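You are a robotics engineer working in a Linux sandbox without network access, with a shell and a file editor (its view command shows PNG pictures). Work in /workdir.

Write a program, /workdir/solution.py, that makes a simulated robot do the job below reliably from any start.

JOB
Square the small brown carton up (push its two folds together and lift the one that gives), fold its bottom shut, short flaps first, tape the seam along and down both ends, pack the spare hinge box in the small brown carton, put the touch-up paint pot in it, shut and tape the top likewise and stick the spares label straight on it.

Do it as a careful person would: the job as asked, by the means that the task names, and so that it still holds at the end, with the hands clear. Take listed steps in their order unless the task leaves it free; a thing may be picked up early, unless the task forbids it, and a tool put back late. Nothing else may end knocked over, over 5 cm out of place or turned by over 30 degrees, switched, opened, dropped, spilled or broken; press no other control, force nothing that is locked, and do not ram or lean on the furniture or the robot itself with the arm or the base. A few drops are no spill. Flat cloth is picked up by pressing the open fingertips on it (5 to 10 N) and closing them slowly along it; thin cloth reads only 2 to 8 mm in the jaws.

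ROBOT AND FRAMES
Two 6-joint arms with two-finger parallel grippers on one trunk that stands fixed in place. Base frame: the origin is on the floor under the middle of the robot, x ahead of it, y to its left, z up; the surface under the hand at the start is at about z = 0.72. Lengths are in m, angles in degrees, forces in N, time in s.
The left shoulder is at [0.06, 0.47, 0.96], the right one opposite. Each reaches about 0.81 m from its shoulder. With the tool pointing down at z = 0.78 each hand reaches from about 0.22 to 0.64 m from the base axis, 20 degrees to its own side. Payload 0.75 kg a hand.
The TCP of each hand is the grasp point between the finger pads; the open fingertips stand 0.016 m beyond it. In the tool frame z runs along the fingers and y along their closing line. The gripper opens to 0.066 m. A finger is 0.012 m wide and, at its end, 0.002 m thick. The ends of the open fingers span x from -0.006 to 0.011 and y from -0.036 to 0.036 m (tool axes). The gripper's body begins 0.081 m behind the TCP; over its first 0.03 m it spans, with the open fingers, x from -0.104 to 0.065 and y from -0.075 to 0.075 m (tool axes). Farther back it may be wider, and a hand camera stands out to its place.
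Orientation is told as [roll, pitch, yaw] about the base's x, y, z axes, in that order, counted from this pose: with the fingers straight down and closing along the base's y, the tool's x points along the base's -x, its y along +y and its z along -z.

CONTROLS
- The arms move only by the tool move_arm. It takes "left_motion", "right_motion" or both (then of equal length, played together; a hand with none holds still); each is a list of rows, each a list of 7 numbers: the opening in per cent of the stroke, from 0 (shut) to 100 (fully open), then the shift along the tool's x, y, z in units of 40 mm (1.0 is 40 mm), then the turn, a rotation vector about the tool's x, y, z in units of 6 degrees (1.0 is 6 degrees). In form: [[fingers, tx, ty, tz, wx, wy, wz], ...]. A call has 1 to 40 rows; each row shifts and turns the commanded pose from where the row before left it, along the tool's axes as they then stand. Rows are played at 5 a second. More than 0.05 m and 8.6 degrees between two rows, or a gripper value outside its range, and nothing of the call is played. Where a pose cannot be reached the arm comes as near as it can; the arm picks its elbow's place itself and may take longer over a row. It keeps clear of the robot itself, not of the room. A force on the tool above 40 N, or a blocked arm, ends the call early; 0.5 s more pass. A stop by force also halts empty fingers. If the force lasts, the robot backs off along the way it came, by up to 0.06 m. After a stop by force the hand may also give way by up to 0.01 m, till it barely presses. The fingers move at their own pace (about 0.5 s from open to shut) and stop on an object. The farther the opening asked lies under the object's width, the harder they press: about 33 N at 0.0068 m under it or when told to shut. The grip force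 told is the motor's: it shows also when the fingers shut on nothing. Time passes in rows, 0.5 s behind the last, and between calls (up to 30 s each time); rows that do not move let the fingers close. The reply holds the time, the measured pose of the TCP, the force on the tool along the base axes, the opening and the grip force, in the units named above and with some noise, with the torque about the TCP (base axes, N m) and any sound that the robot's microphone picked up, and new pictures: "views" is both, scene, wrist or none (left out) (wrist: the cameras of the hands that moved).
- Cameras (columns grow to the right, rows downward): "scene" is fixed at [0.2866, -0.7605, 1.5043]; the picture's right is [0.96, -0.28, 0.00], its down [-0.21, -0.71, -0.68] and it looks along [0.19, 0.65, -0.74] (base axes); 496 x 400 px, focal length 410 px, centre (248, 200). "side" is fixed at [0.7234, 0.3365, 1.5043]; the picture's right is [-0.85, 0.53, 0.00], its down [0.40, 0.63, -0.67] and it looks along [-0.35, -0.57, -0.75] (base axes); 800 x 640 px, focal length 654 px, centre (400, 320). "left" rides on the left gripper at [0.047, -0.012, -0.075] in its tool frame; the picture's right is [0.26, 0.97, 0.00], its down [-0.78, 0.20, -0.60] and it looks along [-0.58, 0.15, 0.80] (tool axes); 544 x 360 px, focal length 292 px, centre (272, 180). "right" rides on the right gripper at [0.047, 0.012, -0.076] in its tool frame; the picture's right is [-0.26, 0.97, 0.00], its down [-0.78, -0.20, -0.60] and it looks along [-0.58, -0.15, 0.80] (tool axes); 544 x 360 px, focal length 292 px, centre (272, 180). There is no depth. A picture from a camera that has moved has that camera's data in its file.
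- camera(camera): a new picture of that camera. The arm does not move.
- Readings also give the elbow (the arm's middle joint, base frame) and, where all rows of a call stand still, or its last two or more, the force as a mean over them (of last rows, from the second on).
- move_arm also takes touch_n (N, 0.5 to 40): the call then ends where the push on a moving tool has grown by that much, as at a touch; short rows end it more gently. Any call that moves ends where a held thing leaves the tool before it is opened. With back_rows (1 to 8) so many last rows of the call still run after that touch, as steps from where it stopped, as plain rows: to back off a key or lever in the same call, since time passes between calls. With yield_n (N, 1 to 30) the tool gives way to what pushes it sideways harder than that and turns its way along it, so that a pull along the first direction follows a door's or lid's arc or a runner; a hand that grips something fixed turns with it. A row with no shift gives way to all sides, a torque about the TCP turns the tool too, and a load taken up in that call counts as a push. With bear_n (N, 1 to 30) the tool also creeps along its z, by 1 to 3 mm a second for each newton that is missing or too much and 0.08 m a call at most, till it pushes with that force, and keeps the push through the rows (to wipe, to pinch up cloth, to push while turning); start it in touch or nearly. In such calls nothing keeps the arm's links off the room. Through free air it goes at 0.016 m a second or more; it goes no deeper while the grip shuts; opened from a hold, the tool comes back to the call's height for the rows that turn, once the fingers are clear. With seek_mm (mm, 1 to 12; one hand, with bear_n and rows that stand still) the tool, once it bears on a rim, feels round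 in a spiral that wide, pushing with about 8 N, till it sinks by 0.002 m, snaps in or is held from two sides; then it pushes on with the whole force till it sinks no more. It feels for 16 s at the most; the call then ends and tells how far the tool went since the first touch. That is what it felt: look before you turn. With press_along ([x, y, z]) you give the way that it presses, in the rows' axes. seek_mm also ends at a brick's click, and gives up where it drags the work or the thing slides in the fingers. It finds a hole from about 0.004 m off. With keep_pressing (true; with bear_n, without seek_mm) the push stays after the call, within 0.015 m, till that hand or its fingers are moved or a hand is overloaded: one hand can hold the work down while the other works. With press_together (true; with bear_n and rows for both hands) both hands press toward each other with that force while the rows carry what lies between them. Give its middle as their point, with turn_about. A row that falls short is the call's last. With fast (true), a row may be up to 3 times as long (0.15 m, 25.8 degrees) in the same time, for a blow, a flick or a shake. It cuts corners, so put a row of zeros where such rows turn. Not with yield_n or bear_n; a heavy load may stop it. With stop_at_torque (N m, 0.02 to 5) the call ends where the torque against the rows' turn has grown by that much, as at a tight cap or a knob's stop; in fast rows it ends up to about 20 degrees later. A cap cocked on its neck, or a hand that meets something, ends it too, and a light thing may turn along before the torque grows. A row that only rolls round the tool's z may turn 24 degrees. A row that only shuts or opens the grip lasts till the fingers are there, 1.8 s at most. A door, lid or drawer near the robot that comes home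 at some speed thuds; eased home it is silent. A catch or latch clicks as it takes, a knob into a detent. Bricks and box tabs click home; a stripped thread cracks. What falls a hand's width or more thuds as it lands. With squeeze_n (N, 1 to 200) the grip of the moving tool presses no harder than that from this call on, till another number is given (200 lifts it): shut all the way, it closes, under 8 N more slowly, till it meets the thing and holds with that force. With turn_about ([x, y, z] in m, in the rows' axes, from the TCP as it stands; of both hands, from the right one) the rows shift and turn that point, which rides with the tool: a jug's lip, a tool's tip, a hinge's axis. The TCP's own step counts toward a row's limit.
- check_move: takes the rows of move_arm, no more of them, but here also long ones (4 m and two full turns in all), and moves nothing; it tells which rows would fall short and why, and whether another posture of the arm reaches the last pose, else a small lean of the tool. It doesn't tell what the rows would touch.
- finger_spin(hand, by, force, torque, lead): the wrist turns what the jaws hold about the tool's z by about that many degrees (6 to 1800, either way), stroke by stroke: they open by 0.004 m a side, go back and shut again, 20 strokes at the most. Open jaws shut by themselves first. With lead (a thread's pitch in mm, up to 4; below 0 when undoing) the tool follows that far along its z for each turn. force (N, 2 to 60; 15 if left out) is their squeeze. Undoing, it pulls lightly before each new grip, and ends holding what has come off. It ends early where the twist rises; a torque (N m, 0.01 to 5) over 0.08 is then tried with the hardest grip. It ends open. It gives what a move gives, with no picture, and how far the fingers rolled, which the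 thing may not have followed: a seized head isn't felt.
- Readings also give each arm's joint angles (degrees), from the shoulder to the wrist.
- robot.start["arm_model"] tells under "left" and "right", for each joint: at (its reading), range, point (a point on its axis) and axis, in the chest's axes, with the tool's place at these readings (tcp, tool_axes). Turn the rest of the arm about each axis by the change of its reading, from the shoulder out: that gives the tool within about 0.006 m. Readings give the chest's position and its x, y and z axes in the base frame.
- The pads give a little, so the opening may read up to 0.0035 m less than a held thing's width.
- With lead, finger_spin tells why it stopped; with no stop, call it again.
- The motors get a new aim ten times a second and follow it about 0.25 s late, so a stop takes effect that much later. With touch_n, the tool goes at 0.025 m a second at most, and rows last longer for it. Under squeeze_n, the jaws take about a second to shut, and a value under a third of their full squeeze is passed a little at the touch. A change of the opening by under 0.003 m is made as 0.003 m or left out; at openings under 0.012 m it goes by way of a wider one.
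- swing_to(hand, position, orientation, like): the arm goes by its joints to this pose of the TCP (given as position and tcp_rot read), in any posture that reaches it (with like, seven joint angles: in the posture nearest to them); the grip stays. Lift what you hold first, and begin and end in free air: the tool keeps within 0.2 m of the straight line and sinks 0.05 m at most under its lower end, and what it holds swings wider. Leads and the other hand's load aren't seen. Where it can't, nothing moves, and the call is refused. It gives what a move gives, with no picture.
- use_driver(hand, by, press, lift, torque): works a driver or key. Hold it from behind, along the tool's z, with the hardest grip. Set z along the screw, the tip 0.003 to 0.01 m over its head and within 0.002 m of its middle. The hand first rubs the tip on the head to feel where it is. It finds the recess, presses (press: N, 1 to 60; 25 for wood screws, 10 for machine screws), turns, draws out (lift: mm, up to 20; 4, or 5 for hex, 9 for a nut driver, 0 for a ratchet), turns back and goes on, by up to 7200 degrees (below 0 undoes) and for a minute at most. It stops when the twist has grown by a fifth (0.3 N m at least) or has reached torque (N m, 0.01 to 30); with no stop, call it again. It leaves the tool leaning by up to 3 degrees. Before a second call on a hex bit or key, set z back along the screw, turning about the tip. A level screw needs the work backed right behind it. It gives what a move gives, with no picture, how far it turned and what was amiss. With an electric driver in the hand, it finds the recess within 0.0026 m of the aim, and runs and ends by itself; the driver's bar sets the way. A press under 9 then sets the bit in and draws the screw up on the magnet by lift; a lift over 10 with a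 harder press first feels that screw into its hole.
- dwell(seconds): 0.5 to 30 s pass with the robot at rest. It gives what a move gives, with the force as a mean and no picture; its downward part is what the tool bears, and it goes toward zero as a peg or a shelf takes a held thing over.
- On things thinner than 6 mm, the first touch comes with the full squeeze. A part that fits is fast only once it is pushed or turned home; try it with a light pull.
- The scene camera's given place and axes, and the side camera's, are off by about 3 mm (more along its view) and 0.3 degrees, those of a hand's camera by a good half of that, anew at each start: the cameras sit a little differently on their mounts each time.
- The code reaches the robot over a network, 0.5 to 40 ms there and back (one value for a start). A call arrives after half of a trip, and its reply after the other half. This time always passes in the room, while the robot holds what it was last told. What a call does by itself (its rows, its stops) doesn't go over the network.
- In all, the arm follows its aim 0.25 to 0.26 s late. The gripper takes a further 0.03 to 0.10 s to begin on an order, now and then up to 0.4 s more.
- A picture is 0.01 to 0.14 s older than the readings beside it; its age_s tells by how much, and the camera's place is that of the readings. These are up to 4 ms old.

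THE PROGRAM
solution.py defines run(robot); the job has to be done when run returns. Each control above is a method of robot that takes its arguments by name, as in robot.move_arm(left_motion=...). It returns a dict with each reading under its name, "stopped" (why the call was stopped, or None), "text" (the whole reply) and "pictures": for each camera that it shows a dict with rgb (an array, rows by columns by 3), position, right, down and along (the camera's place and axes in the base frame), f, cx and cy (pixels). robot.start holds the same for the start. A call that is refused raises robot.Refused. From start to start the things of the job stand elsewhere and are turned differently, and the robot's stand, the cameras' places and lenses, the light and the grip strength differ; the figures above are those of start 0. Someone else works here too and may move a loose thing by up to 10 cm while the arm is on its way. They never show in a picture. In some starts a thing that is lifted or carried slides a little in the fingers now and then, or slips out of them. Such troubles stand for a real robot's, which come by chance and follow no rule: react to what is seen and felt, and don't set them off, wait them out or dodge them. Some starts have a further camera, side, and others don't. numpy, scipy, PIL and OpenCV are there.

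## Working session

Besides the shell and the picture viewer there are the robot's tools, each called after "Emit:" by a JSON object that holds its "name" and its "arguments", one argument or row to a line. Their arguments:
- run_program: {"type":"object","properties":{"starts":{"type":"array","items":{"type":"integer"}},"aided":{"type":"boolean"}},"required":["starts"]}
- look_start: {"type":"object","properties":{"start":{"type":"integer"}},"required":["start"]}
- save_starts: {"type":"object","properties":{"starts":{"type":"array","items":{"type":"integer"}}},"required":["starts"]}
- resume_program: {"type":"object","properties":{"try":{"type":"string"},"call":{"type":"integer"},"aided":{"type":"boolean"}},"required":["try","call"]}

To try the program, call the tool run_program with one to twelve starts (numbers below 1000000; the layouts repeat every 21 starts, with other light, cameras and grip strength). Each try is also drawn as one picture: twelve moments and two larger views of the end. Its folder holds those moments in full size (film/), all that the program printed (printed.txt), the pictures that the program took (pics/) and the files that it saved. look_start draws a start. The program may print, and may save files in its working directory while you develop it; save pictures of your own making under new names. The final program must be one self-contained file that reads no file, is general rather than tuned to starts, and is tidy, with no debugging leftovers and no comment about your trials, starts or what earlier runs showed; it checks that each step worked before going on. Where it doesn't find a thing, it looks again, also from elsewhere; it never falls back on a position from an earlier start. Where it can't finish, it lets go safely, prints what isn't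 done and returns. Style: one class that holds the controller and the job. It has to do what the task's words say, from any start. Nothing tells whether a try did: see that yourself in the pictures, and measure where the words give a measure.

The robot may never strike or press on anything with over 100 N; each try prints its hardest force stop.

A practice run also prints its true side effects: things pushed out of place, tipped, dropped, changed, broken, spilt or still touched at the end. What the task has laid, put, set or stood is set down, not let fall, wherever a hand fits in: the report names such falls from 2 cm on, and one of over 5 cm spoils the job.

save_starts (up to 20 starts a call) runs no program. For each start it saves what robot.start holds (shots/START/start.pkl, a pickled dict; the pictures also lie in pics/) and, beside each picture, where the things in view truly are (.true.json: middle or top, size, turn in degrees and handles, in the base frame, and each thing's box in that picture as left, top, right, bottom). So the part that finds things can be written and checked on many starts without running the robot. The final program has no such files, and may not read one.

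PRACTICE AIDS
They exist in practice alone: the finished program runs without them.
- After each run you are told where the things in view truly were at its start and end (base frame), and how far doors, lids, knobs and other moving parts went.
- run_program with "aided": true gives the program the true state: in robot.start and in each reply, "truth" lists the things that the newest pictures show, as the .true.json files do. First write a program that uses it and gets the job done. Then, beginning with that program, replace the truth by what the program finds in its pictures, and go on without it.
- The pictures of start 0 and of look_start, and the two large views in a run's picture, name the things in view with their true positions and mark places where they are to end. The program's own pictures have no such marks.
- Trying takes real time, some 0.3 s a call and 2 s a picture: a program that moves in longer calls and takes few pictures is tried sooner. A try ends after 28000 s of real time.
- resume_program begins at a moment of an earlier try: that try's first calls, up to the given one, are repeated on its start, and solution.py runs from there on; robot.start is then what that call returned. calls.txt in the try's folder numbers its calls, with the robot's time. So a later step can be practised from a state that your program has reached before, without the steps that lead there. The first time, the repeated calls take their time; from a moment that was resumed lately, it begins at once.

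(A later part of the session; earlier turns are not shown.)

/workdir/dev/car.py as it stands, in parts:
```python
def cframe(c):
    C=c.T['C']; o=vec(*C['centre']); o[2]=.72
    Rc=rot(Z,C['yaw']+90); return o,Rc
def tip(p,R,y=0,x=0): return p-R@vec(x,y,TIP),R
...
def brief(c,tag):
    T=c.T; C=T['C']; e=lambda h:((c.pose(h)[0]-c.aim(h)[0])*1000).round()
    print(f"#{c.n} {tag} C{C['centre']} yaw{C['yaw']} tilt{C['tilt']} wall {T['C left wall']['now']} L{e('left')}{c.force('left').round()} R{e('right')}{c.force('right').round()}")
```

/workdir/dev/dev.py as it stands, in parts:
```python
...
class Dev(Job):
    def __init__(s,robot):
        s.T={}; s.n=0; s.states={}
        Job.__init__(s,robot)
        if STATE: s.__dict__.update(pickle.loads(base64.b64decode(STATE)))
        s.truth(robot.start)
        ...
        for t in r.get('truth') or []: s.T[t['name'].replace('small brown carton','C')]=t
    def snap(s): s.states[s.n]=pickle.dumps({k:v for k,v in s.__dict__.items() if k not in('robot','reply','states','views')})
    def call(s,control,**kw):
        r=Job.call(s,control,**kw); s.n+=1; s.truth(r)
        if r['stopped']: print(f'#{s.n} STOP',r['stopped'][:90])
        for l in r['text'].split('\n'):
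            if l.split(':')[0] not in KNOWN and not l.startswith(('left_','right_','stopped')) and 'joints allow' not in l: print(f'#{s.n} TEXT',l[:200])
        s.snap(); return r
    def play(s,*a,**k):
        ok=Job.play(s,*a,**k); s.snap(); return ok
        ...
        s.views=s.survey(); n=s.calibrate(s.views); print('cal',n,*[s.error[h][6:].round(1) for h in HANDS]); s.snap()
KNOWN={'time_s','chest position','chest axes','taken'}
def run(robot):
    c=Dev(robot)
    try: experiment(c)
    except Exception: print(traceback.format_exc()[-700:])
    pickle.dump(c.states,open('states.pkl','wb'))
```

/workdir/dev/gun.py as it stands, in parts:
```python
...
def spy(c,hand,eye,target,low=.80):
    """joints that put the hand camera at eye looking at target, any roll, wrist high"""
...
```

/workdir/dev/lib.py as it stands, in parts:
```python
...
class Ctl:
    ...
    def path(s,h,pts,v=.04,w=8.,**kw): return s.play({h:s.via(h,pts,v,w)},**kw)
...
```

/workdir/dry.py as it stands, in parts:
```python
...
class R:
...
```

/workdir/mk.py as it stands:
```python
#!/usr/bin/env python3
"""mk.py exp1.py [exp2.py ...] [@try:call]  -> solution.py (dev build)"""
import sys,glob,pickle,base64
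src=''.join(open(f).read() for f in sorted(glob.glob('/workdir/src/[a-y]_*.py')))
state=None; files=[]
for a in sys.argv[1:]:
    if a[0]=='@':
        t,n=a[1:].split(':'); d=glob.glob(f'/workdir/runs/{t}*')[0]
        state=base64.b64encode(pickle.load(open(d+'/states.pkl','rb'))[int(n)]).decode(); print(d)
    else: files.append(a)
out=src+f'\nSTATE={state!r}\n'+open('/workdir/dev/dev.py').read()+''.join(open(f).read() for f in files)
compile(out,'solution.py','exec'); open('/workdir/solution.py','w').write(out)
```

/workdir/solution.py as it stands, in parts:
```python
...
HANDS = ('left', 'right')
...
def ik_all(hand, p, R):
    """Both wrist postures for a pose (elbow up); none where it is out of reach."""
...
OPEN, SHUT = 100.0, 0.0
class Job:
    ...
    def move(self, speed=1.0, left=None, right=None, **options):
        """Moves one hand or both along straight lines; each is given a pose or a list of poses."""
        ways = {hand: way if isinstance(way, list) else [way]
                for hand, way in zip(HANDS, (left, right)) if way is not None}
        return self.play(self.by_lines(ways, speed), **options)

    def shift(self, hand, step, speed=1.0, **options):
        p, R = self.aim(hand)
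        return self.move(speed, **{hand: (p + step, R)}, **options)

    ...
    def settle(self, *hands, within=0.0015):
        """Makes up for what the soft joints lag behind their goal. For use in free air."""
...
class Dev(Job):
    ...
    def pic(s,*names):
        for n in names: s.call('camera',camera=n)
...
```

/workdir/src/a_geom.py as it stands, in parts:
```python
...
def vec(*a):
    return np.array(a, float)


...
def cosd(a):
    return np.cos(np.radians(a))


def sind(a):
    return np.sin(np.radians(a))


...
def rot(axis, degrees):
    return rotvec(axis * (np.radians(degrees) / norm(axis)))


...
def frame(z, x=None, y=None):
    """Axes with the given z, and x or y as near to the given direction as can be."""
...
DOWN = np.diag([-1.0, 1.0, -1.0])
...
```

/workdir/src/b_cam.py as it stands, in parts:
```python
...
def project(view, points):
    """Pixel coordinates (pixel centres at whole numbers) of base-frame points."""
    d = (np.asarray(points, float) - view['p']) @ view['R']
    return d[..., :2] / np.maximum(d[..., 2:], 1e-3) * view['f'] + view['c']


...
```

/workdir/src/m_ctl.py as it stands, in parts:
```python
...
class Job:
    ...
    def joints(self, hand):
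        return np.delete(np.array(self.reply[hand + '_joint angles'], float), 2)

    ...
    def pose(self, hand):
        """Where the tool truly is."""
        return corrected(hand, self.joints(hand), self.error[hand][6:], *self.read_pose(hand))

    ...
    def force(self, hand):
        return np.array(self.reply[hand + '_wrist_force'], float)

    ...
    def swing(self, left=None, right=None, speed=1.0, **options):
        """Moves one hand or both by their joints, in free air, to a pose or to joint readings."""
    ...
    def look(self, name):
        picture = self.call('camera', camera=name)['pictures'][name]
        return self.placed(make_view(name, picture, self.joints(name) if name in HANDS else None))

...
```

Emit:
{"name": "resume_program", "arguments": {
  "try": "009_start10",
  "call": 26,
  "aided": true
}}

```text
start 10: the program ran to its end; ended at 103 s after 47 calls; force stops 0; side effects: none; picture: runs/014_start10/film.png
truly, at the start (base frame, m): small brown carton middle [0.42, -0.015, 0.722], turned -85.0 degrees; spare hinge box middle [0.453, -0.429, 0.741], turned -104.0 degrees; small brown carton inside top [0.375, -0.019, 0.808], turned -85.0 degrees; touch-up paint pot middle [0.56, -0.414, 0.748], turned -125.0 degrees; spares label middle [0.587, 0.168, 0.795], turned -119.0 degrees; small brown carton back wall middle [0.436, -0.184, 0.732], turned to 178.0 degrees (shut 90.0, open 0.0); small brown carton back top flap middle [0.529, -0.175, 0.732], turned to 0.0 degrees (shut 90.0, open 0.0); small brown carton back bottom flap middle [0.342, -0.192, 0.732], turned to 0.0 degrees (shut 90.0, open 0.0); small brown carton left bottom flap middle [0.327, 0.012, 0.729], turned to 0.0 degrees (shut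 90.0, open 0.0); small brown carton front bottom flap middle [0.326, -0.023, 0.722], turned to 0.0 degrees (shut 90.0, open 0.0); small brown carton left wall middle [0.416, 0.02, 0.729], turned to 2.0 degrees (shut 90.0, open 0.0); red tape gun middle [0.434, -0.557, 0.749], turned -1.0 degrees; small brown carton left top flap middle [0.506, 0.029, 0.729], turned to 0.0 degrees (shut 90.0, open 0.0); carton leaflet middle [0.799, -0.185, 0.853], turned -92.0 degrees; small brown carton front top flap middle [0.513, -0.006, 0.722], turned to 0.0 degrees (shut 90.0, open 0.0)
truly, at the end (base frame, m): small brown carton middle [0.372, 0.19, 0.722], turned -92.0 degrees; spare hinge box middle [0.453, -0.429, 0.741], turned -104.0 degrees; small brown carton inside top [0.328, 0.192, 0.808], turned -92.0 degrees; touch-up paint pot middle [0.56, -0.414, 0.748], turned -125.0 degrees; spares label middle [0.587, 0.168, 0.795], turned -119.0 degrees; small brown carton right wall middle [0.367, -0.015, 0.725], turned to 2.0 degrees (shut 90.0, open 0.0); small brown carton back wall middle [0.368, 0.021, 0.732], turned to 178.0 degrees (shut 90.0, open 0.0); small brown carton right top flap middle [0.456, -0.017, 0.725], turned to -0.0 degrees (shut 90.0, open 0.0); small brown carton back bottom flap middle [0.274, 0.023, 0.731], turned to 0.4 degrees (shut 90.0, open 0.0); small brown carton back top flap middle [0.461, 0.018, 0.731], turned to 0.4 degrees (shut 90.0, open 0.0); small brown carton left bottom flap middle [0.283, 0.228, 0.728], turned to 0.2 degrees (shut 90.0, open 0.0); small brown carton left wall middle [0.373, 0.226, 0.729], turned to 2.0 degrees (shut 90.0, open 0.0); small brown carton front bottom flap middle [0.279, 0.193, 0.722], turned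 to 0.0 degrees (shut 90.0, open 0.0); small brown carton left top flap middle [0.463, 0.223, 0.728], turned to 0.2 degrees (shut 90.0, open 0.0); small brown carton front top flap middle [0.466, 0.188, 0.722], turned to 0.0 degrees (shut 90.0, open 0.0); label feeder middle [0.61, 0.155, 0.757], turned -119.0 degrees
truly, parts that move: small brown carton back wall turns from 90 (shut) to 0 (open) degrees: 178 at the start, 177.9 to 178 on the way, 178 at the end; small brown carton back top flap turns from 90 (shut) to 0 (open) degrees: 0 at the start, 0 to 0.4 on the way, 0.4 at the end; small brown carton back bottom flap turns from 90 (shut) to 0 (open) degrees: 0 at the start, 0 to 0.4 on the way, 0.4 at the end; small brown carton left bottom flap turns from 90 (shut) to 0 (open) degrees: 0 at the start, 0 to 0.2 on the way, 0.2 at the end; small brown carton front bottom flap turns from 90 (shut) to 0 (open) degrees: 0 at the start, 0 to 0 on the way, 0 at the end; small brown carton left wall turns from 90 (shut) to 0 (open) degrees: 2 at the start, 2 to 2.1 on the way, 2 at the end; small brown carton left top flap turns from 90 (shut) to 0 (open) degrees: 0 at the start, 0 to 0.2 on the way, 0.2 at the end; small brown carton front top flap turns from 90 (shut) to 0 (open) degrees: 0 at the start, 0 to 0 on the way, 0 at the end
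: 1
#55   back 110 C[0.372, 0.19, 0.722] yaw-92.0 tilt0 wall 2.0 L[ 4.  6. 10.][ 2. -2. -1.] R[ 1.  1. -0.][ 7.  6. -3.]
#56 TEXT stops so far: 1
#56   back 100 C[0.372, 0.19, 0.722] yaw-92.0 tilt0 wall 2.0 L[ 4.  6. 10.][ 2. -2. -0.] R[0. 2. 2.][ 7.  5. -4.]
#57 TEXT stops so far: 1
#57   back 90 C[0.372, 0.19, 0.722] yaw-92.0 tilt0 wall 2.0 L[ 4.  6. 10.][ 3. -2. -2.] R[1. 1. 3.][ 7.  4. -5.]
#58 TEXT stops so far: 1
#58 150 C[0.372, 0.19, 0.722] yaw-92.0 tilt0 wall 2.0 L[ 4.  6. 10.][ 3. -2. -1.] R[1. 0. 2.][ -8. -10.   0.]
#59 TEXT stops so far: 1
#59   back 140 C[0.372, 0.19, 0.722] yaw-92.0 tilt0 wall 2.0 L[ 4.  6. 10.][ 1. -2. -1.] R[-0.  1. -2.][ 9. 10. -3.]
#60 TEXT stops so far: 1
#60   back 130 C[0.372, 0.19, 0.722] yaw-92.0 tilt0 wall 2.0 L[ 4.  6. 11.][ 3. -2. -1.] R[-1.  2. -1.][ 8.  9. -2.]
#61 TEXT stops so far: 1
#61   back 120 C[0.372, 0.19, 0.722] yaw-92.0 tilt0 wall 2.0 L[ 4.  6. 11.][ 2. -1. -1.] R[0. 1. 1.][ 8.  7. -2.]
#62 TEXT stops so far: 1
#62   back 110 C[0.372, 0.19, 0.722] yaw-92.0 tilt0 wall 2.0 L[ 4.  6. 11.][ 2. -1. -1.] R[0. 1. 1.][ 9.  6. -3.]
#63 TEXT stops so far: 1
#63   back 100 C[0.372, 0.19, 0.722] yaw-92.0 tilt0 wall 2.0 L[ 4.  6. 11.][ 1. -1. -1.] R[1. 2. 2.][ 7.  6. -4.]
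#64 TEXT stops so far: 1
#64   back 90 C[0.372, 0.19, 0.722] yaw-92.0 tilt0 wall 2.0 L[ 4.  6. 11.][ 3. -2. -0.] R[0. 1. 2.][ 7.  5. -4.]
#65 TEXT stops so far: 1
#65 165 C[0.372, 0.19, 0.722] yaw-92.0 tilt0 wall 2.0 L[ 4.  6. 11.][ 2. -2. -1.] R[2. 0. 2.][ -9. -12.   2.]
#66 TEXT stops so far: 1
#66   back 155 C[0.372, 0.19, 0.722] yaw-92.0 tilt0 wall 2.0 L[ 4.  6. 11.][ 1. -1. -0.] R[-1.  1. -4.][ 9. 13. -4.]
#67 TEXT stops so far: 1
#67   back 145 C[0.372, 0.19, 0.722] yaw-92.0 tilt0 wall 2.0 L[ 4.  6. 11.][ 2. -1. -0.] R[-1.  2. -3.][ 9. 11. -2.]
#68 TEXT stops so far: 1
#68   back 135 C[0.372, 0.19, 0.722] yaw-92.0 tilt0 wall 2.0 L[ 4.  6. 11.][ 1. -0. -1.] R[-1.  1. -2.][ 8.  9. -3.]
#69 TEXT stops so far: 1
#69   back 125 C[0.372, 0.19, 0.722] yaw-92.0 tilt0 wall 2.0 L[ 4.  6. 12.][ 2. -0. -1.] R[-1.  0. -0.][ 9.  8. -3.]
#70 TEXT stops so far: 1
#70   back 115 C[0.372, 0.19, 0.722] yaw-92.0 tilt0 wall 2.0 L[ 4.  6. 12.][ 2. -2.  0.] R[-0.  1. -1.][10.  7. -3.]
#71 TEXT stops so far: 1
#71   back 105 C[0.372, 0.19, 0.722] yaw-92.0 tilt0 wall 2.0 L[ 4.  6. 12.][ 2. -2. -1.] R[-1.  1.  0.][ 8.  6. -2.]
#72 TEXT stops so far: 1
#72   back 95 C[0.372, 0.19, 0.722] yaw-92.0 tilt0 wall 2.0 L[ 4.  6. 12.][ 1. -1.  0.] R[-0.  1.  2.][ 7.  5. -4.]
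```

```bash
cd /workdir && grep -v "stops so far" runs/014_start10/printed.txt | head -18; sed -i "s/KNOWN={'time_s',/KNOWN={'stops so far','time_s',/" dev/dev.py
```

```text
#33 touch C[0.419, -0.015, 0.722] yaw-84.0 tilt0 wall 2.0 L[4. 6. 1.][-7.  9.  6.] R[ 3. -8.  0.][-7. -6.  4.]
#34 moved C[0.365, -0.042, 0.724] yaw-90.0 tilt1 wall 2.0 L[8. 9. 0.][ 7. -4. -1.] R[ 2. -5.  1.][ 7. -0. -7.]
#35 lift C[0.365, -0.036, 0.764] yaw-90.0 tilt19 wall 2.0 L[8. 9. 2.][0. 4. 4.] R[  3. -12.   0.][-1. -4. -5.]
#36 0.02 C[0.366, -0.036, 0.763] yaw-90.0 tilt18 wall 2.0 L[8. 9. 2.][0. 4. 5.] R[  7. -20.  -1.][ -7. -15.   4.]
#37 0.028 C[0.367, -0.037, 0.762] yaw-89.0 tilt18 wall 2.0 L[8. 9. 2.][0. 6. 5.] R[ 10. -28.  -1.][ -7. -19.   5.]
#38 0.036 C[0.368, -0.037, 0.761] yaw-89.0 tilt17 wall 2.0 L[8. 9. 2.][-1.  6.  5.] R[ 15. -36.  -2.][ -7. -25.   7.]
#39 0.044 C[0.369, -0.036, 0.76] yaw-88.0 tilt17 wall 2.0 L[ 8. 10.  2.][-2.  6.  7.] R[ 18. -44.  -3.][ -7. -29.   8.]
#40 0.052 C[0.371, -0.036, 0.759] yaw-87.0 tilt16 wall 2.0 L[ 8. 10.  2.][-0.  8. 10.] R[ 23. -52.  -4.][ -8. -32.   9.]
#41 STOP stopped in row 2 (right hand): the arm was blocked (hand on something outside); the comman
#41 0.06 C[0.373, -0.035, 0.755] yaw-87.0 tilt16 wall 2.0 L[ 9. 11.  2.][-0. -1.  1.] R[ 0.  0. -0.][ 5.  0. -0.]
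#42 60 C[0.378, -0.012, 0.764] yaw-90.0 tilt20 wall 2.0 L[20. 28.  3.][ 2. 10.  6.] R[ 17. -32.   2.][  7. -18.   7.]
#43 70 C[0.366, -0.01, 0.779] yaw-90.0 tilt29 wall 2.1 L[ 6. 10. -1.][ 7. -6. -6.] R[0. 1. 7.][0. 0. 3.]
#44 80 C[0.364, 0.014, 0.773] yaw-90.0 tilt26 wall 2.1 L[ 6. 14. -3.][-1. -0. -6.] R[-1.  1.  2.][2. 0. 2.]
#45 90 C[0.367, 0.039, 0.771] yaw-90.0 tilt24 wall 2.1 L[ 6.  9. -1.][ 6. -6. -6.] R[ 0. -1.  2.][-6. -5.  2.]
#47 press C[0.367, 0.043, 0.769] yaw-90.0 tilt23 wall 2.1 L[ 6.  9. -1.][ 6. -5. -6.] R[1. 1. 3.][ 1. -0.  3.]
#49 left away C[0.367, 0.045, 0.768] yaw-90.0 tilt23 wall 2.1 L[4. 5. 8.][ 0. -2. -4.] R[0. 0. 2.][-0. -1.  2.]
#50 110 C[0.371, 0.094, 0.772] yaw-91.0 tilt25 wall 2.1 L[4. 6. 8.][ 2. -2. -3.] R[ 2. -2.  2.][-7. -5.  1.]
#51   back 100 C[0.37, 0.09, 0.767] yaw-91.0 tilt22 wall 2.1 L[4. 6. 9.][ 3. -2. -3.] R[-1.  1.  0.][ 8.  6. -4.]
```

```bash
cd /workdir && cat > dev/e10.py <<'EOF'
def experiment(c):
    p=vec(.36,-.10,.88); out=[]
    c.swing(left=spy(c,'left',p+vec(0,.21,.05),p+Z*.05),right=(p,DOWN))
    for grip,yaw in((0,0),(0,90),(100,90)):
        c.swing(right=(p,rot(Z,yaw)@DOWN),grip={'right':grip},rest=4)
        v=c.look('left'); pp,R=c.pose('right'); ax=R[:,0] if yaw==0 else R[:,1]
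        a=np.arange(-.12,.12,.0005); b=np.arange(-.2,.04,.0005)
        G=pp+a[None,:,None]*ax+b[:,None,None]*R[:,2]
        uv=project(v,G).astype(np.float32); im=cv2.remap(v['rgb'],uv[...,0],uv[...,1],cv2.INTER_CUBIC)
        im=(255*(im/255.)**.6).astype(np.uint8)
        for k in range(0,481,40):
            im[::4,min(k,479)]=(255,255,0) if k==240 else (0,255,0); im[min(k,479),::4]=(255,255,0) if k==400 else (0,255,0)
        out.append(im)
    cv2.imwrite('prof.png',np.hstack(out)[:,:,::-1])
    # self-collision map of the left arm
    for yaw in(0,-25,-50):
      for z in(.85,.89,.93):
        c.swing(left=(vec(.36,.12,.95),frame([cosd(yaw),sind(yaw),-.01],y=-Z)),right=(vec(.35,-.42,1.0),DOWN)) if z==.85 else 0
        p0,R0=c.command['left']; res=[]
        for y in(.12,.05,-.02):
            for x in np.arange(.36,.15,-.02):
                d=R0.T@(vec(x,y,z)-p0)/.04
                r=c.robot.check_move(left_motion=[[100,*d,0,0,0]])
                if 'short' in r['text']: break
            res.append(round(x,2))
        print(yaw,z,res,r['text'][:150])
EOF
./mk.py dev/gun.py dev/car.py dev/e10.py @009:26; ./dry.py | tail -3
```

```text
/workdir/runs/009_start10
      ^^^^^^^^^^^^^^^^^^
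AttributeError: 'R' object has no attribute 'check_move'
```

Emit:
{"name": "resume_program", "arguments": {
  "try": "009_start10",
  "call": 26,
  "aided": true
}}

```text
start 10: the program ran to its end; ended at 59 s after 194 calls; force stops 0; side effects: none; picture: runs/015_start10/film.png
truly, at the start (base frame, m): small brown carton middle [0.42, -0.015, 0.722], turned -85.0 degrees; spare hinge box middle [0.453, -0.429, 0.741], turned -104.0 degrees; small brown carton inside top [0.375, -0.019, 0.808], turned -85.0 degrees; touch-up paint pot middle [0.56, -0.414, 0.748], turned -125.0 degrees; spares label middle [0.587, 0.168, 0.795], turned -119.0 degrees; small brown carton back wall middle [0.436, -0.184, 0.732], turned to 178.0 degrees (shut 90.0, open 0.0); small brown carton back top flap middle [0.529, -0.175, 0.732], turned to 0.0 degrees (shut 90.0, open 0.0); small brown carton back bottom flap middle [0.342, -0.192, 0.732], turned to 0.0 degrees (shut 90.0, open 0.0); small brown carton left bottom flap middle [0.327, 0.012, 0.729], turned to 0.0 degrees (shut 90.0, open 0.0); small brown carton front bottom flap middle [0.326, -0.023, 0.722], turned to 0.0 degrees (shut 90.0, open 0.0); small brown carton left wall middle [0.416, 0.02, 0.729], turned to 2.0 degrees (shut 90.0, open 0.0); red tape gun middle [0.434, -0.557, 0.749], turned -1.0 degrees; small brown carton left top flap middle [0.506, 0.029, 0.729], turned to 0.0 degrees (shut 90.0, open 0.0); carton leaflet middle [0.799, -0.185, 0.853], turned -92.0 degrees; small brown carton front top flap middle [0.513, -0.006, 0.722], turned to 0.0 degrees (shut 90.0, open 0.0)
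truly, at the end (base frame, m): small brown carton middle [0.42, -0.015, 0.722], turned -85.0 degrees; spare hinge box middle [0.453, -0.429, 0.741], turned -104.0 degrees; small brown carton inside top [0.375, -0.019, 0.808], turned -85.0 degrees; touch-up paint pot middle [0.56, -0.414, 0.748], turned -125.0 degrees; spares label middle [0.587, 0.168, 0.795], turned -119.0 degrees; small brown carton left bottom flap middle [0.327, 0.012, 0.729], turned to 0.0 degrees (shut 90.0, open 0.0); small brown carton left wall middle [0.416, 0.02, 0.729], turned to 2.0 degrees (shut 90.0, open 0.0); small brown carton front bottom flap middle [0.326, -0.023, 0.722], turned to 0.0 degrees (shut 90.0, open 0.0); small brown carton left top flap middle [0.506, 0.029, 0.729], turned to 0.0 degrees (shut 90.0, open 0.0); small brown carton front top flap middle [0.513, -0.006, 0.722], turned to 0.0 degrees (shut 90.0, open 0.0); red tape gun middle [0.434, -0.557, 0.749], turned -1.0 degrees; label feeder middle [0.61, 0.155, 0.757], turned -119.0 degrees; small brown carton right bottom flap middle [0.349, -0.227, 0.725], turned to -0.0 degrees (shut 90.0, open 0.0); small brown carton back bottom flap middle [0.342, -0.192, 0.732], turned to 0.0 degrees (shut 90.0, open 0.0); small brown carton right wall middle [0.439, -0.219, 0.725], turned to 2.0 degrees (shut 90.0, open 0.0); small brown carton back wall middle [0.436, -0.184, 0.732], turned to 178.0 degrees (shut 90.0, open 0.0)
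truly, parts that move: small brown carton back wall turns from 90 (shut) to 0 (open) degrees: 178 at the start, 178 to 178 on the way, 178 at the end; small brown carton back top flap turns from 90 (shut) to 0 (open) degrees: 0 at the start, 0 to 0 on the way, 0 at the end; small brown carton back bottom flap turns from 90 (shut) to 0 (open) degrees: 0 at the start, 0 to 0 on the way, 0 at the end; small brown carton left bottom flap turns from 90 (shut) to 0 (open) degrees: 0 at the start, 0 to 0 on the way, 0 at the end; small brown carton front bottom flap turns from 90 (shut) to 0 (open) degrees: 0 at the start, 0 to 0 on the way, 0 at the end; small brown carton left wall turns from 90 (shut) to 0 (open) degrees: 2 at the start, 2 to 2 on the way, 2 at the end; small brown carton left top flap turns from 90 (shut) to 0 (open) degrees: 0 at the start, 0 to 0 on the way, 0 at the end; small brown carton front top flap turns from 90 (shut) to 0 (open) degrees: 0 at the start, 0 to 0 on the way, 0 at the end
0 0.85 [np.float64(0.36), np.float64(0.36), np.float64(0.36)] left hand would fall short: row 1 (row 1: the arm would meet the robot's body; short by 0.011 m and 0.0 degrees; no clear posture reaches the last pos
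0 0.89 [np.float64(0.26), np.float64(0.26), np.float64(0.26)] left hand would fall short: row 1 (row 1: the arm would meet the robot's body; short by 0.027 m and 0.0 degrees; no clear posture reaches the last pos
0 0.93 [np.float64(0.16), np.float64(0.16), np.float64(0.16)] every row is in reach
-25 0.85 [np.float64(0.28), np.float64(0.34), np.float64(0.36)] left hand would fall short: row 1 (row 1: the arm would meet the robot's body; short by 0.007 m and 0.0 degrees; no clear posture reaches the last pos
-25 0.89 [np.float64(0.26), np.float64(0.26), np.float64(0.26)] left hand would fall short: row 1 (row 1: the arm would meet the robot's body; short by 0.024 m and 0.0 degrees; no clear posture reaches the last pos
-25 0.93 [np.float64(0.16), np.float64(0.16), np.float64(0.16)] every row is in reach
-50 0.85 [np.float64(0.26), np.float64(0.24), np.float64(0.3)] left hand would fall short: row 1 (row 1: the arm would meet the robot's body; short by 0.003 m and 0.0 degrees; no clear posture reaches the last pos
-50 0.89 [np.float64(0.24), np.float64(0.24), np.float64(0.24)] left hand would fall short: row 1 (row 1: the arm would meet the robot's body; short by 0.024 m and 0.0 degrees; no clear posture reaches the last pos
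-50 0.93 [np.float64(0.16), np.float64(0.16), np.float64(0.16)] every row is in reach
```

View /workdir/runs/015_start10/prof.png

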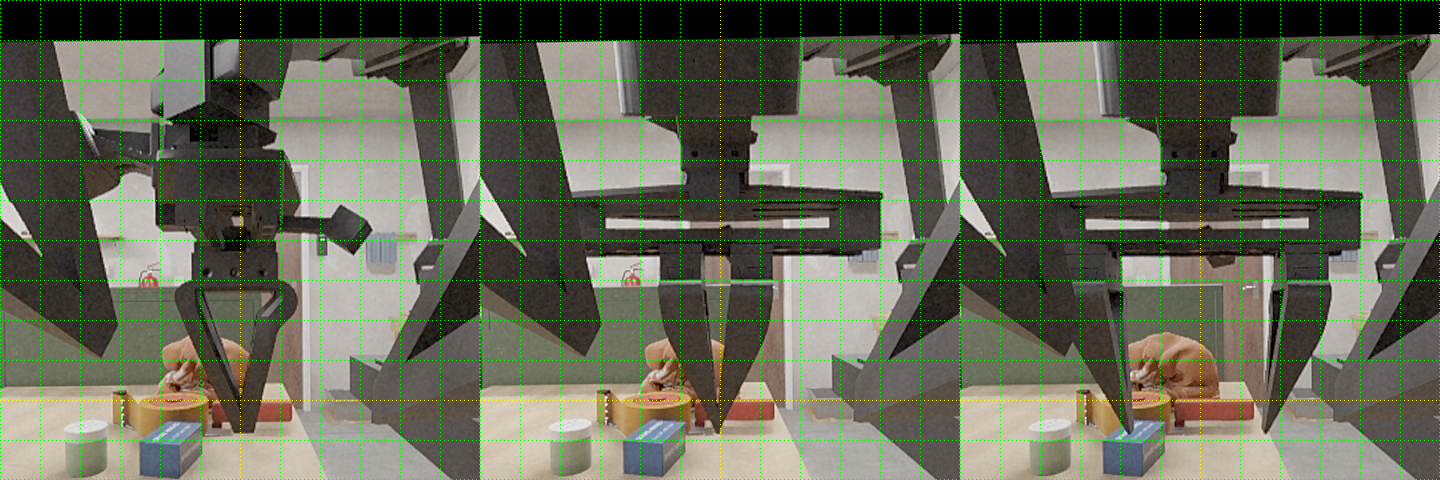

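```bash
cd /workdir
cat > dev/e9.py <<'EOF'
def experiment(c):
    o,Rc=cframe(c); P=lambda x,y,z:o+Rc@vec(x,y,z)
    RL=lambda t:Rc@frame([0,-sind(t),-cosd(t)],x=[1,0,0])
    RR=lambda t:Rc@frame([0,sind(t),-cosd(t)],x=[-1,0,0])
    L=lambda y,z,t=35:tip(P(-.01,y,z),RL(t))
    Rt=lambda y,z,t=12,f=0:tip(P(-.01,y,z),RR(t),y=f)
    c.swing(left=L(.15,.12),right=Rt(-.31,.12),grip={'left':SHUT,'right':SHUT})
    c.move(left=L(.14,.015),right=Rt(-.31,.015)); c.settle('left','right')
    c.move(.3,left=L(.135,.002),right=Rt(-.305,.002))
    c.move(.2,left=L(.117,.002),right=Rt(-.285,.002)); brief(c,'touch')
    o=o+vec(-.05,-.03,0); Rc=np.eye(3)
    c.move(.4,left=L(.117,.002),right=Rt(-.285,.002)); brief(c,'moved')
    c.move(.3,left=L(.117,-.002),right=Rt(-.283,.03)); brief(c,'lift')
    for d in(.008,.016,.024,.032,.04):
        c.move(.2,left=L(.117-d/3,-.002),right=Rt(-.283+d,.03+d/2)); brief(c,d)
        if c.T['C left wall']['now']>6: break
    else: return
    def V(a,r,t,f=0): return Rt(-.12-r*cosd(a)-.002*sind(a),r*sind(a),t,f)
    c.move(.4,left=L(.12,.001),right=[V(a,.158,12) for a in(30,45,60,70)]); brief(c,70)
    c.move(.4,right=[V(a,.16,12) for a in(60,45,30,15)]+[Rt(-.31,.03)]); brief(c,'back')
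    c.move(.6,right=[Rt(-.345,.06,12),Rt(-.32,.02,30,-.034)],grip={'right':OPEN}); brief(c,'open')
    for a,r,t,tl,s in((15,.16,30,35,0),(30,.15,30,35,0),(60,.14,30,35,0),(80,.13,45,40,0),(90,.125,45,42,0)):
        c.move(.4,left=L(.121-s*cosd(a),s*sind(a)+.001,tl),right=V(a,r,t,-.034)); brief(c,a)
    c.pic('side')
    top=lambda a,dz:tip(P(0,-.12-.17*cosd(a)+.033/sind(a/2)-.002,.17*sind(a)+.004+dz),RR((180-a)/2-(a-90)*.12),y=.034)
    c.move(.3,right=top(90,-.008)); brief(c,'press')
    c.shift('left',vec(0,.04,.06)); c.swing(left=(vec(.3,.3,1.05),DOWN)); brief(c,'left away')
    if c.T['C left wall']['now']<70: return
    for far in(120,140,160):
        c.move(.4,right=[top(a,-.006) for a in np.linspace(90,far,5)[1:]]); brief(c,far)
        for a in np.arange(far-15,89,-15):
            c.move(.4,right=top(a,-.002)); brief(c,f'  back {a}')
            if c.T['C left wall']['now']>a+12: break
        if c.T['C left wall']['now']>102: break
    c.pic('side')
EOF
./mk.py dev/gun.py dev/car.py dev/e9.py @009:26; sed 's/    else: return//; s/    if c.T.*<70: return//' -i solution.py; ./dry.py | tail -3; ./mk.py dev/gun.py dev/car.py dev/e9.py @009:26
```

```text
/workdir/runs/009_start10
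#62   back 130 C[0.42, -0.015, 0.722] yaw-85.0 tilt0 wall 2.0 L[-1. -1.  6.][0. 0. 0.] R[ 1.  1. 10.][0. 0. 0.]
#63   back 115 C[0.42, -0.015, 0.722] yaw-85.0 tilt0 wall 2.0 L[-1. -1.  6.][0. 0. 0.] R[ 1.  1. 10.][0. 0. 0.]
#64   back 100 C[0.42, -0.015, 0.722] yaw-85.0 tilt0 wall 2.0 L[-1. -1.  6.][0. 0. 0.] R[0. 1. 9.][0. 0. 0.]
/workdir/runs/009_start10
```

Emit:
{"name": "resume_program", "arguments": {
  "try": "009_start10",
  "call": 26,
  "aided": true
}}

```text
start 10: the program ran to its end; ended at 57 s after 14 calls; force stops 1, the hardest at 40 N; side effects: spares carton is still touched; picture: runs/016_start10/film.png
truly, at the start (base frame, m): small brown carton middle [0.42, -0.015, 0.722], turned -85.0 degrees; spare hinge box middle [0.453, -0.429, 0.741], turned -104.0 degrees; small brown carton inside top [0.375, -0.019, 0.808], turned -85.0 degrees; touch-up paint pot middle [0.56, -0.414, 0.748], turned -125.0 degrees; spares label middle [0.587, 0.168, 0.795], turned -119.0 degrees; small brown carton back wall middle [0.436, -0.184, 0.732], turned to 178.0 degrees (shut 90.0, open 0.0); small brown carton back top flap middle [0.529, -0.175, 0.732], turned to 0.0 degrees (shut 90.0, open 0.0); small brown carton back bottom flap middle [0.342, -0.192, 0.732], turned to 0.0 degrees (shut 90.0, open 0.0); small brown carton left bottom flap middle [0.327, 0.012, 0.729], turned to 0.0 degrees (shut 90.0, open 0.0); small brown carton front bottom flap middle [0.326, -0.023, 0.722], turned to 0.0 degrees (shut 90.0, open 0.0); small brown carton left wall middle [0.416, 0.02, 0.729], turned to 2.0 degrees (shut 90.0, open 0.0); red tape gun middle [0.434, -0.557, 0.749], turned -1.0 degrees; small brown carton left top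 flap middle [0.506, 0.029, 0.729], turned to 0.0 degrees (shut 90.0, open 0.0); carton leaflet middle [0.799, -0.185, 0.853], turned -92.0 degrees; small brown carton front top flap middle [0.513, -0.006, 0.722], turned to 0.0 degrees (shut 90.0, open 0.0)
truly, at the end (base frame, m): small brown carton middle [0.395, -0.057, 0.724], turned -81.0 degrees; spare hinge box middle [0.453, -0.429, 0.741], turned -104.0 degrees; small brown carton inside top [0.351, -0.066, 0.81], turned -81.0 degrees; touch-up paint pot middle [0.56, -0.414, 0.748], turned -125.0 degrees; spares label middle [0.587, 0.168, 0.795], turned -119.0 degrees; small brown carton back bottom flap middle [0.329, -0.24, 0.731], turned to 0.3 degrees (shut 90.0, open 0.0); small brown carton left wall middle [0.39, -0.023, 0.731], turned to 2.0 degrees (shut 90.0, open 0.0); small brown carton back wall middle [0.422, -0.225, 0.731], turned to 178.0 degrees (shut 90.0, open 0.0); small brown carton left bottom flap middle [0.301, -0.037, 0.731], turned to 0.2 degrees (shut 90.0, open 0.0); small brown carton left top flap middle [0.479, -0.009, 0.731], turned to -0.1 degrees (shut 90.0, open 0.0); small brown carton front bottom flap middle [0.302, -0.072, 0.724], turned to -0.1 degrees (shut 90.0, open 0.0); small brown carton front top flap middle [0.488, -0.043, 0.724], turned to 0.5 degrees (shut 90.0, open 0.0); small brown carton back top flap middle [0.514, -0.211, 0.731], turned to 0.0 degrees (shut 90.0, open 0.0); label feeder middle [0.61, 0.155, 0.757], turned -119.0 degrees; red tape gun middle [0.434, -0.557, 0.749], turned -1.0 degrees; carton leaflet middle [0.799, -0.185, 0.853], turned -92.0 degrees
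truly, parts that move: small brown carton back wall turns from 90 (shut) to 0 (open) degrees: 178 at the start, 178 to 178 on the way, 178 at the end; small brown carton back top flap turns from 90 (shut) to 0 (open) degrees: 0 at the start, 0 to 0 on the way, 0 at the end; small brown carton back bottom flap turns from 90 (shut) to 0 (open) degrees: 0 at the start, 0 to 0.4 on the way, 0.3 at the end; small brown carton left bottom flap turns from 90 (shut) to 0 (open) degrees: 0 at the start, 0 to 0.2 on the way, 0.2 at the end; small brown carton front bottom flap turns from 90 (shut) to 0 (open) degrees: 0 at the start, -0.1 to 0 on the way, -0.1 at the end; small brown carton left wall turns from 90 (shut) to 0 (open) degrees: 2 at the start, 2 to 2 on the way, 2 at the end; small brown carton left top flap turns from 90 (shut) to 0 (open) degrees: 0 at the start, -0.1 to 0 on the way, -0.1 at the end; small brown carton front top flap turns from 90 (shut) to 0 (open) degrees: 0 at the start, 0 to 0.5 on the way, 0.5 at the end
#33 touch C[0.42, -0.014, 0.722] yaw-85.0 tilt0 wall 2.0 L[ 2.  5. -1.][-10.  12.  12.] R[ 4. -7.  1.][-7. -7.  5.]
#34 moved C[0.399, -0.035, 0.724] yaw-84.0 tilt1 wall 2.0 L[14. 11. -1.][6. 2. 1.] R[ 1. -2.  1.][ 6. -1. -6.]
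#35 lift C[0.396, -0.038, 0.73] yaw-83.0 tilt3 wall 2.0 L[10.  7.  3.][-2.  9. 14.] R[-0. -6.  1.][ 4. -2. -7.]
#36 0.008 C[0.396, -0.038, 0.73] yaw-84.0 tilt3 wall 2.0 L[10. 10.  3.][-13.  22.  22.] R[  1. -13.  -1.][-2. -9. -0.]
#37 STOP stopped in row 2 (left hand): the force on the tool passed its limit at 40 N (the readings
#37 0.016 C[0.397, -0.038, 0.727] yaw-83.0 tilt2 wall 2.0 L[ 0.  0. -0.][-3.  4.  6.] R[-0.  0. -0.][3. 0. 0.]
#38 0.024 C[0.394, -0.054, 0.724] yaw-81.0 tilt1 wall 2.0 L[ 3. -1.  4.][-4.  5.  5.] R[2. 0. 1.][-1. -0. -5.]
#39 0.032 C[0.394, -0.056, 0.724] yaw-81.0 tilt1 wall 2.0 L[3. 0. 3.][-8. 10.  8.] R[ 1. -0.  2.][-1. -1. -6.]
#40 0.04 C[0.395, -0.057, 0.724] yaw-81.0 tilt1 wall 2.0 L[5. 1. 3.][-8.  9.  9.] R[ 2. -0.  2.][-2. -0. -6.]
```

```bash
cd /workdir && python3 - <<'EOF'
s=open('dev/e9.py').read()
a=s.index("    c.swing(left=L(.15,.12)"); b=s.index("    for d in(.008")
s=s[:a]+'''    c.swing(left=L(.15,.12,15),right=Rt(-.31,.12),grip={'left':SHUT,'right':SHUT})
    c.move(left=L(.14,.015,15),right=Rt(-.31,.015)); c.settle('left','right')
    c.move(.3,left=L(.135,.007,15),right=Rt(-.305,.005))
    c.move(.2,left=L(.117,.007,15),right=Rt(-.283,.005)); brief(c,'touch')
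    o=o+vec(-.05,-.03,0); Rc=np.eye(3)
    c.move(.4,left=L(.117,.007,15),right=Rt(-.283,.005)); brief(c,'moved')
    c.move(.4,left=L(.135,.012),right=Rt(-.295,.005)); o,Rc=cframe(c)
    c.move(.3,left=L(.125,.008)); c.settle('left'); c.move(.2,left=L(.125,-.001)); brief(c,'planted')
    c.move(.3,right=[Rt(-.272,.005),Rt(-.272,.03)]); brief(c,'lift')
'''+s[b:]
s=s.replace("c.move(.2,left=L(.117-d/3,-.002),right=Rt(-.283+d,.03+d/2))","c.move(.2,right=Rt(-.272+d,.03+d/2))")
s=s.replace("c.move(.4,left=L(.12,.001),right=[V","o=cframe(c)[0]; c.move(.4,right=[V")
s=s.replace("left=L(.121-s*cosd(a),s*sind(a)+.001,tl),","left=L(.122,.006,tl),")
open('dev/e9.py','w').write(s)
EOF
./mk.py dev/gun.py dev/car.py dev/e9.py @009:26; sed 's/    else: return//; s/    if c.T.*<70: return//' -i solution.py; ./dry.py | tail -1; ./mk.py dev/gun.py dev/car.py dev/e9.py @009:26
```

```text
/workdir/runs/009_start10

/workdir/runs/009_start10
```

Emit:
{"name": "resume_program", "arguments": {
  "try": "009_start10",
  "call": 26,
  "aided": true
}}

```text
start 10: the program ran to its end; ended at 48 s after 7 calls; force stops 0; side effects: spares carton is still touched; spares carton left is still touched; spares carton back is still touched; picture: runs/017_start10/film.png
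truly, at the start (base frame, m): small brown carton middle [0.42, -0.015, 0.722], turned -85.0 degrees; spare hinge box middle [0.453, -0.429, 0.741], turned -104.0 degrees; small brown carton inside top [0.375, -0.019, 0.808], turned -85.0 degrees; touch-up paint pot middle [0.56, -0.414, 0.748], turned -125.0 degrees; spares label middle [0.587, 0.168, 0.795], turned -119.0 degrees; small brown carton back wall middle [0.436, -0.184, 0.732], turned to 178.0 degrees (shut 90.0, open 0.0); small brown carton back top flap middle [0.529, -0.175, 0.732], turned to 0.0 degrees (shut 90.0, open 0.0); small brown carton back bottom flap middle [0.342, -0.192, 0.732], turned to 0.0 degrees (shut 90.0, open 0.0); small brown carton left bottom flap middle [0.327, 0.012, 0.729], turned to 0.0 degrees (shut 90.0, open 0.0); small brown carton front bottom flap middle [0.326, -0.023, 0.722], turned to 0.0 degrees (shut 90.0, open 0.0); small brown carton left wall middle [0.416, 0.02, 0.729], turned to 2.0 degrees (shut 90.0, open 0.0); red tape gun middle [0.434, -0.557, 0.749], turned -1.0 degrees; small brown carton left top flap middle [0.506, 0.029, 0.729], turned to 0.0 degrees (shut 90.0, open 0.0); carton leaflet middle [0.799, -0.185, 0.853], turned -92.0 degrees; small brown carton front top flap middle [0.513, -0.006, 0.722], turned to 0.0 degrees (shut 90.0, open 0.0)
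truly, at the end (base frame, m): small brown carton middle [0.376, -0.038, 0.722], turned -90.0 degrees; spare hinge box middle [0.453, -0.429, 0.741], turned -104.0 degrees; small brown carton inside top [0.331, -0.038, 0.808], turned -90.0 degrees; touch-up paint pot middle [0.56, -0.414, 0.748], turned -125.0 degrees; spares label middle [0.587, 0.168, 0.795], turned -119.0 degrees; small brown carton left wall middle [0.376, -0.003, 0.729], turned to 2.0 degrees (shut 90.0, open 0.0); small brown carton right wall middle [0.375, -0.243, 0.725], turned to 2.0 degrees (shut 90.0, open 0.0); small brown carton left bottom flap middle [0.286, -0.003, 0.729], turned to 0.0 degrees (shut 90.0, open 0.0); small brown carton back wall middle [0.375, -0.208, 0.732], turned to 178.0 degrees (shut 90.0, open 0.0); small brown carton left top flap middle [0.466, -0.004, 0.729], turned to 0.0 degrees (shut 90.0, open 0.0); small brown carton back bottom flap middle [0.281, -0.208, 0.732], turned to 0.0 degrees (shut 90.0, open 0.0); small brown carton front bottom flap middle [0.282, -0.038, 0.722], turned to 0.0 degrees (shut 90.0, open 0.0); small brown carton front top flap middle [0.47, -0.039, 0.722], turned to 0.0 degrees (shut 90.0, open 0.0); small brown carton back top flap middle [0.469, -0.209, 0.732], turned to 0.0 degrees (shut 90.0, open 0.0); red tape gun middle [0.434, -0.557, 0.749], turned -1.0 degrees; label feeder middle [0.61, 0.155, 0.757], turned -119.0 degrees
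truly, parts that move: small brown carton back wall turns from 90 (shut) to 0 (open) degrees: 178 at the start, 178 to 178 on the way, 178 at the end; small brown carton back top flap turns from 90 (shut) to 0 (open) degrees: 0 at the start, 0 to 0 on the way, 0 at the end; small brown carton back bottom flap turns from 90 (shut) to 0 (open) degrees: 0 at the start, 0 to 0 on the way, 0 at the end; small brown carton left bottom flap turns from 90 (shut) to 0 (open) degrees: 0 at the start, 0 to 0 on the way, 0 at the end; small brown carton front bottom flap turns from 90 (shut) to 0 (open) degrees: 0 at the start, 0 to 0 on the way, 0 at the end; small brown carton left wall turns from 90 (shut) to 0 (open) degrees: 2 at the start, 2 to 2 on the way, 2 at the end; small brown carton left top flap turns from 90 (shut) to 0 (open) degrees: 0 at the start, 0 to 0 on the way, 0 at the end; small brown carton front top flap turns from 90 (shut) to 0 (open) degrees: 0 at the start, 0 to 0 on the way, 0 at the end
#32 touch C[0.421, -0.012, 0.722] yaw-84.0 tilt0 wall 2.0 L[ 2.  6. -2.][-8.  9.  2.] R[ 5. -7.  1.][-8. -6.  3.]
#33 moved C[0.376, -0.038, 0.722] yaw-90.0 tilt0 wall 2.0 L[ 9. 10. -3.][ 6. -2. -4.] R[ 2. -3.  1.][ 8.  0. -6.]
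tion.py", line 511, in run
    try: experiment(c)
         ~~~~~~~~~~^^^
  File "solution.py", line 597, in experiment
    c.move(.4,left=L(.135,.012),right=Rt(-.295,.005)); o,Rc=cframe(c)
    ~~~~~~^^^^^^^^^^^^^^^^^^^^^^^^^^^^^^^^^^^^^^^^^^^
  File "solution.py", line 391, in move
    return self.play(self.by_lines(ways, speed), **options)
                     ~~~~~~~~~~~~~^^^^^^^^^^^^^
  File "solution.py", line 352, in by_lines
    q = self.solve(hand, (p0 + (p1 - p0) * k / n, R0 @ rotvec(turn * k / n)), last)
  File "solution.py", line 318, in solve
    raise RuntimeError(f'the {hand} hand cannot reach {np.round(pose[0], 3)}')
RuntimeError: the left hand cannot reach [0.36  0.091 0.744]
```

```bash
cd /workdir && python3 - <<'EOF'
s=open('dev/dev.py').read()
s=s.replace("s.T={}; s.n=0; s.states={}","s.T={}; s.n=0; s.states={}; s.log=[]")
s=s.replace("not in('robot','reply','states','views')","not in('robot','reply','states','views','log')")
s=s.replace("        s.snap(); return r\n","        if control=='move_arm' and not r['stopped']: s.log.append({h:(s.command[h],s.joints(h),s.force(h),r[h+'_torque'],s.way[h]) for h in HANDS})\n        s.snap(); return r\n")
s=s.replace("except Exception: print(traceback.format_exc()[-700:])","except Exception as e: print('ERROR',[f'{f.name}:{f.lineno}' for f in traceback.extract_tb(e.__traceback__)[1:]],repr(e))")
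s=s.replace("pickle.dump(c.states,open('states.pkl','wb'))","pickle.dump(c.states,open('states.pkl','wb')); pickle.dump(c.log,open('log.pkl','wb'))")
open('dev/dev.py','w').write(s)
s=open('src/m_ctl.py').read()
s=s.replace("""raise RuntimeError(f'the {hand} hand cannot reach {np.round(pose[0], 3)}')
        return q
""","""raise RuntimeError(f'the {hand} hand cannot reach {np.round(pose[0], 3)} {q if q is None else q.round()}')
        return q
""")
open('src/m_ctl.py','w').write(s)
EOF
./mk.py dev/gun.py dev/car.py dev/e9.py @009:26; V=1 ./dry.py | tail -1
cat > tmp/q.py <<'EOF'
import sys; sys.path.insert(0,'/workdir')
from solution import *
for t in(15,25,35,45):
  for xs in(1,-1):
    p,R=tip(vec(.36,.09,.73),frame([0,-sind(t),-cosd(t)],x=[xs,0,0])); print(t,xs,[q.round() for q in ik_all('left',p,R)])
EOF
python3 tmp/q.py
```

```text
/workdir/runs/009_start10
ERROR ['experiment:598', 'move:391', 'by_lines:352', 'solve:318'] RuntimeError('the left hand cannot reach [0.36  0.091 0.744] [  43.   38.  104.   49.   26. -176.]')
15 1 [array([  47.,   39.,   97.,   18.,   34., -147.]), array([  47.,   39.,   97., -162.,  -34.,   33.])]
15 -1 [array([47., 39., 97., 18., 34., 33.]), array([  47.,   39.,   97., -162.,  -34., -147.])]
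25 1 [array([  44.,   38.,  104.,   43.,   27., -173.]), array([  44.,   38.,  104., -137.,  -27.,    7.])]
25 -1 [array([ 44.,  38., 104.,  43.,  27.,   7.]), array([  44.,   38.,  104., -137.,  -27., -173.])]
35 1 [array([ 40.,  38., 109.,  73.,  27., 155.]), array([  40.,   38.,  109., -107.,  -27.,  -25.])]
35 -1 [array([ 40.,  38., 109.,  73.,  27., -25.]), array([  40.,   38.,  109., -107.,  -27.,  155.])]
45 1 [array([ 37.,  40., 112.,  96.,  35., 130.]), array([ 37.,  40., 112., -84., -35., -50.])]
45 -1 [array([ 37.,  40., 112.,  96.,  35., -50.]), array([ 37.,  40., 112., -84., -35., 130.])]
```

```bash
cd /workdir && sed -i 's/RL=lambda t:Rc@frame(\[0,-sind(t),-cosd(t)\],x=\[1,0,0\])/RL=lambda t:Rc@frame([0,-sind(t),-cosd(t)],x=[-1,0,0])/' dev/e9.py; ./mk.py dev/gun.py dev/car.py dev/e9.py @009:26; sed 's/    else: return//; s/    if c.T.*<70: return//' -i solution.py; ./dry.py | tail -1; ./mk.py dev/gun.py dev/car.py dev/e9.py @009:26
```

```text
/workdir/runs/009_start10
ERROR ['experiment:617', 'move:391', 'by_lines:352', 'solve:318'] RuntimeError('the right hand cannot reach [0.417 0.022 0.791] [52. 71. 21.  5. 86. 53.]')
/workdir/runs/009_start10
```

```bash
cd /workdir && sed -i 's/for far in(120,140,160)/for far in(120,135,150)/' dev/e9.py; ./mk.py dev/gun.py dev/car.py dev/e9.py @009:26
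```

```text
/workdir/runs/009_start10
```

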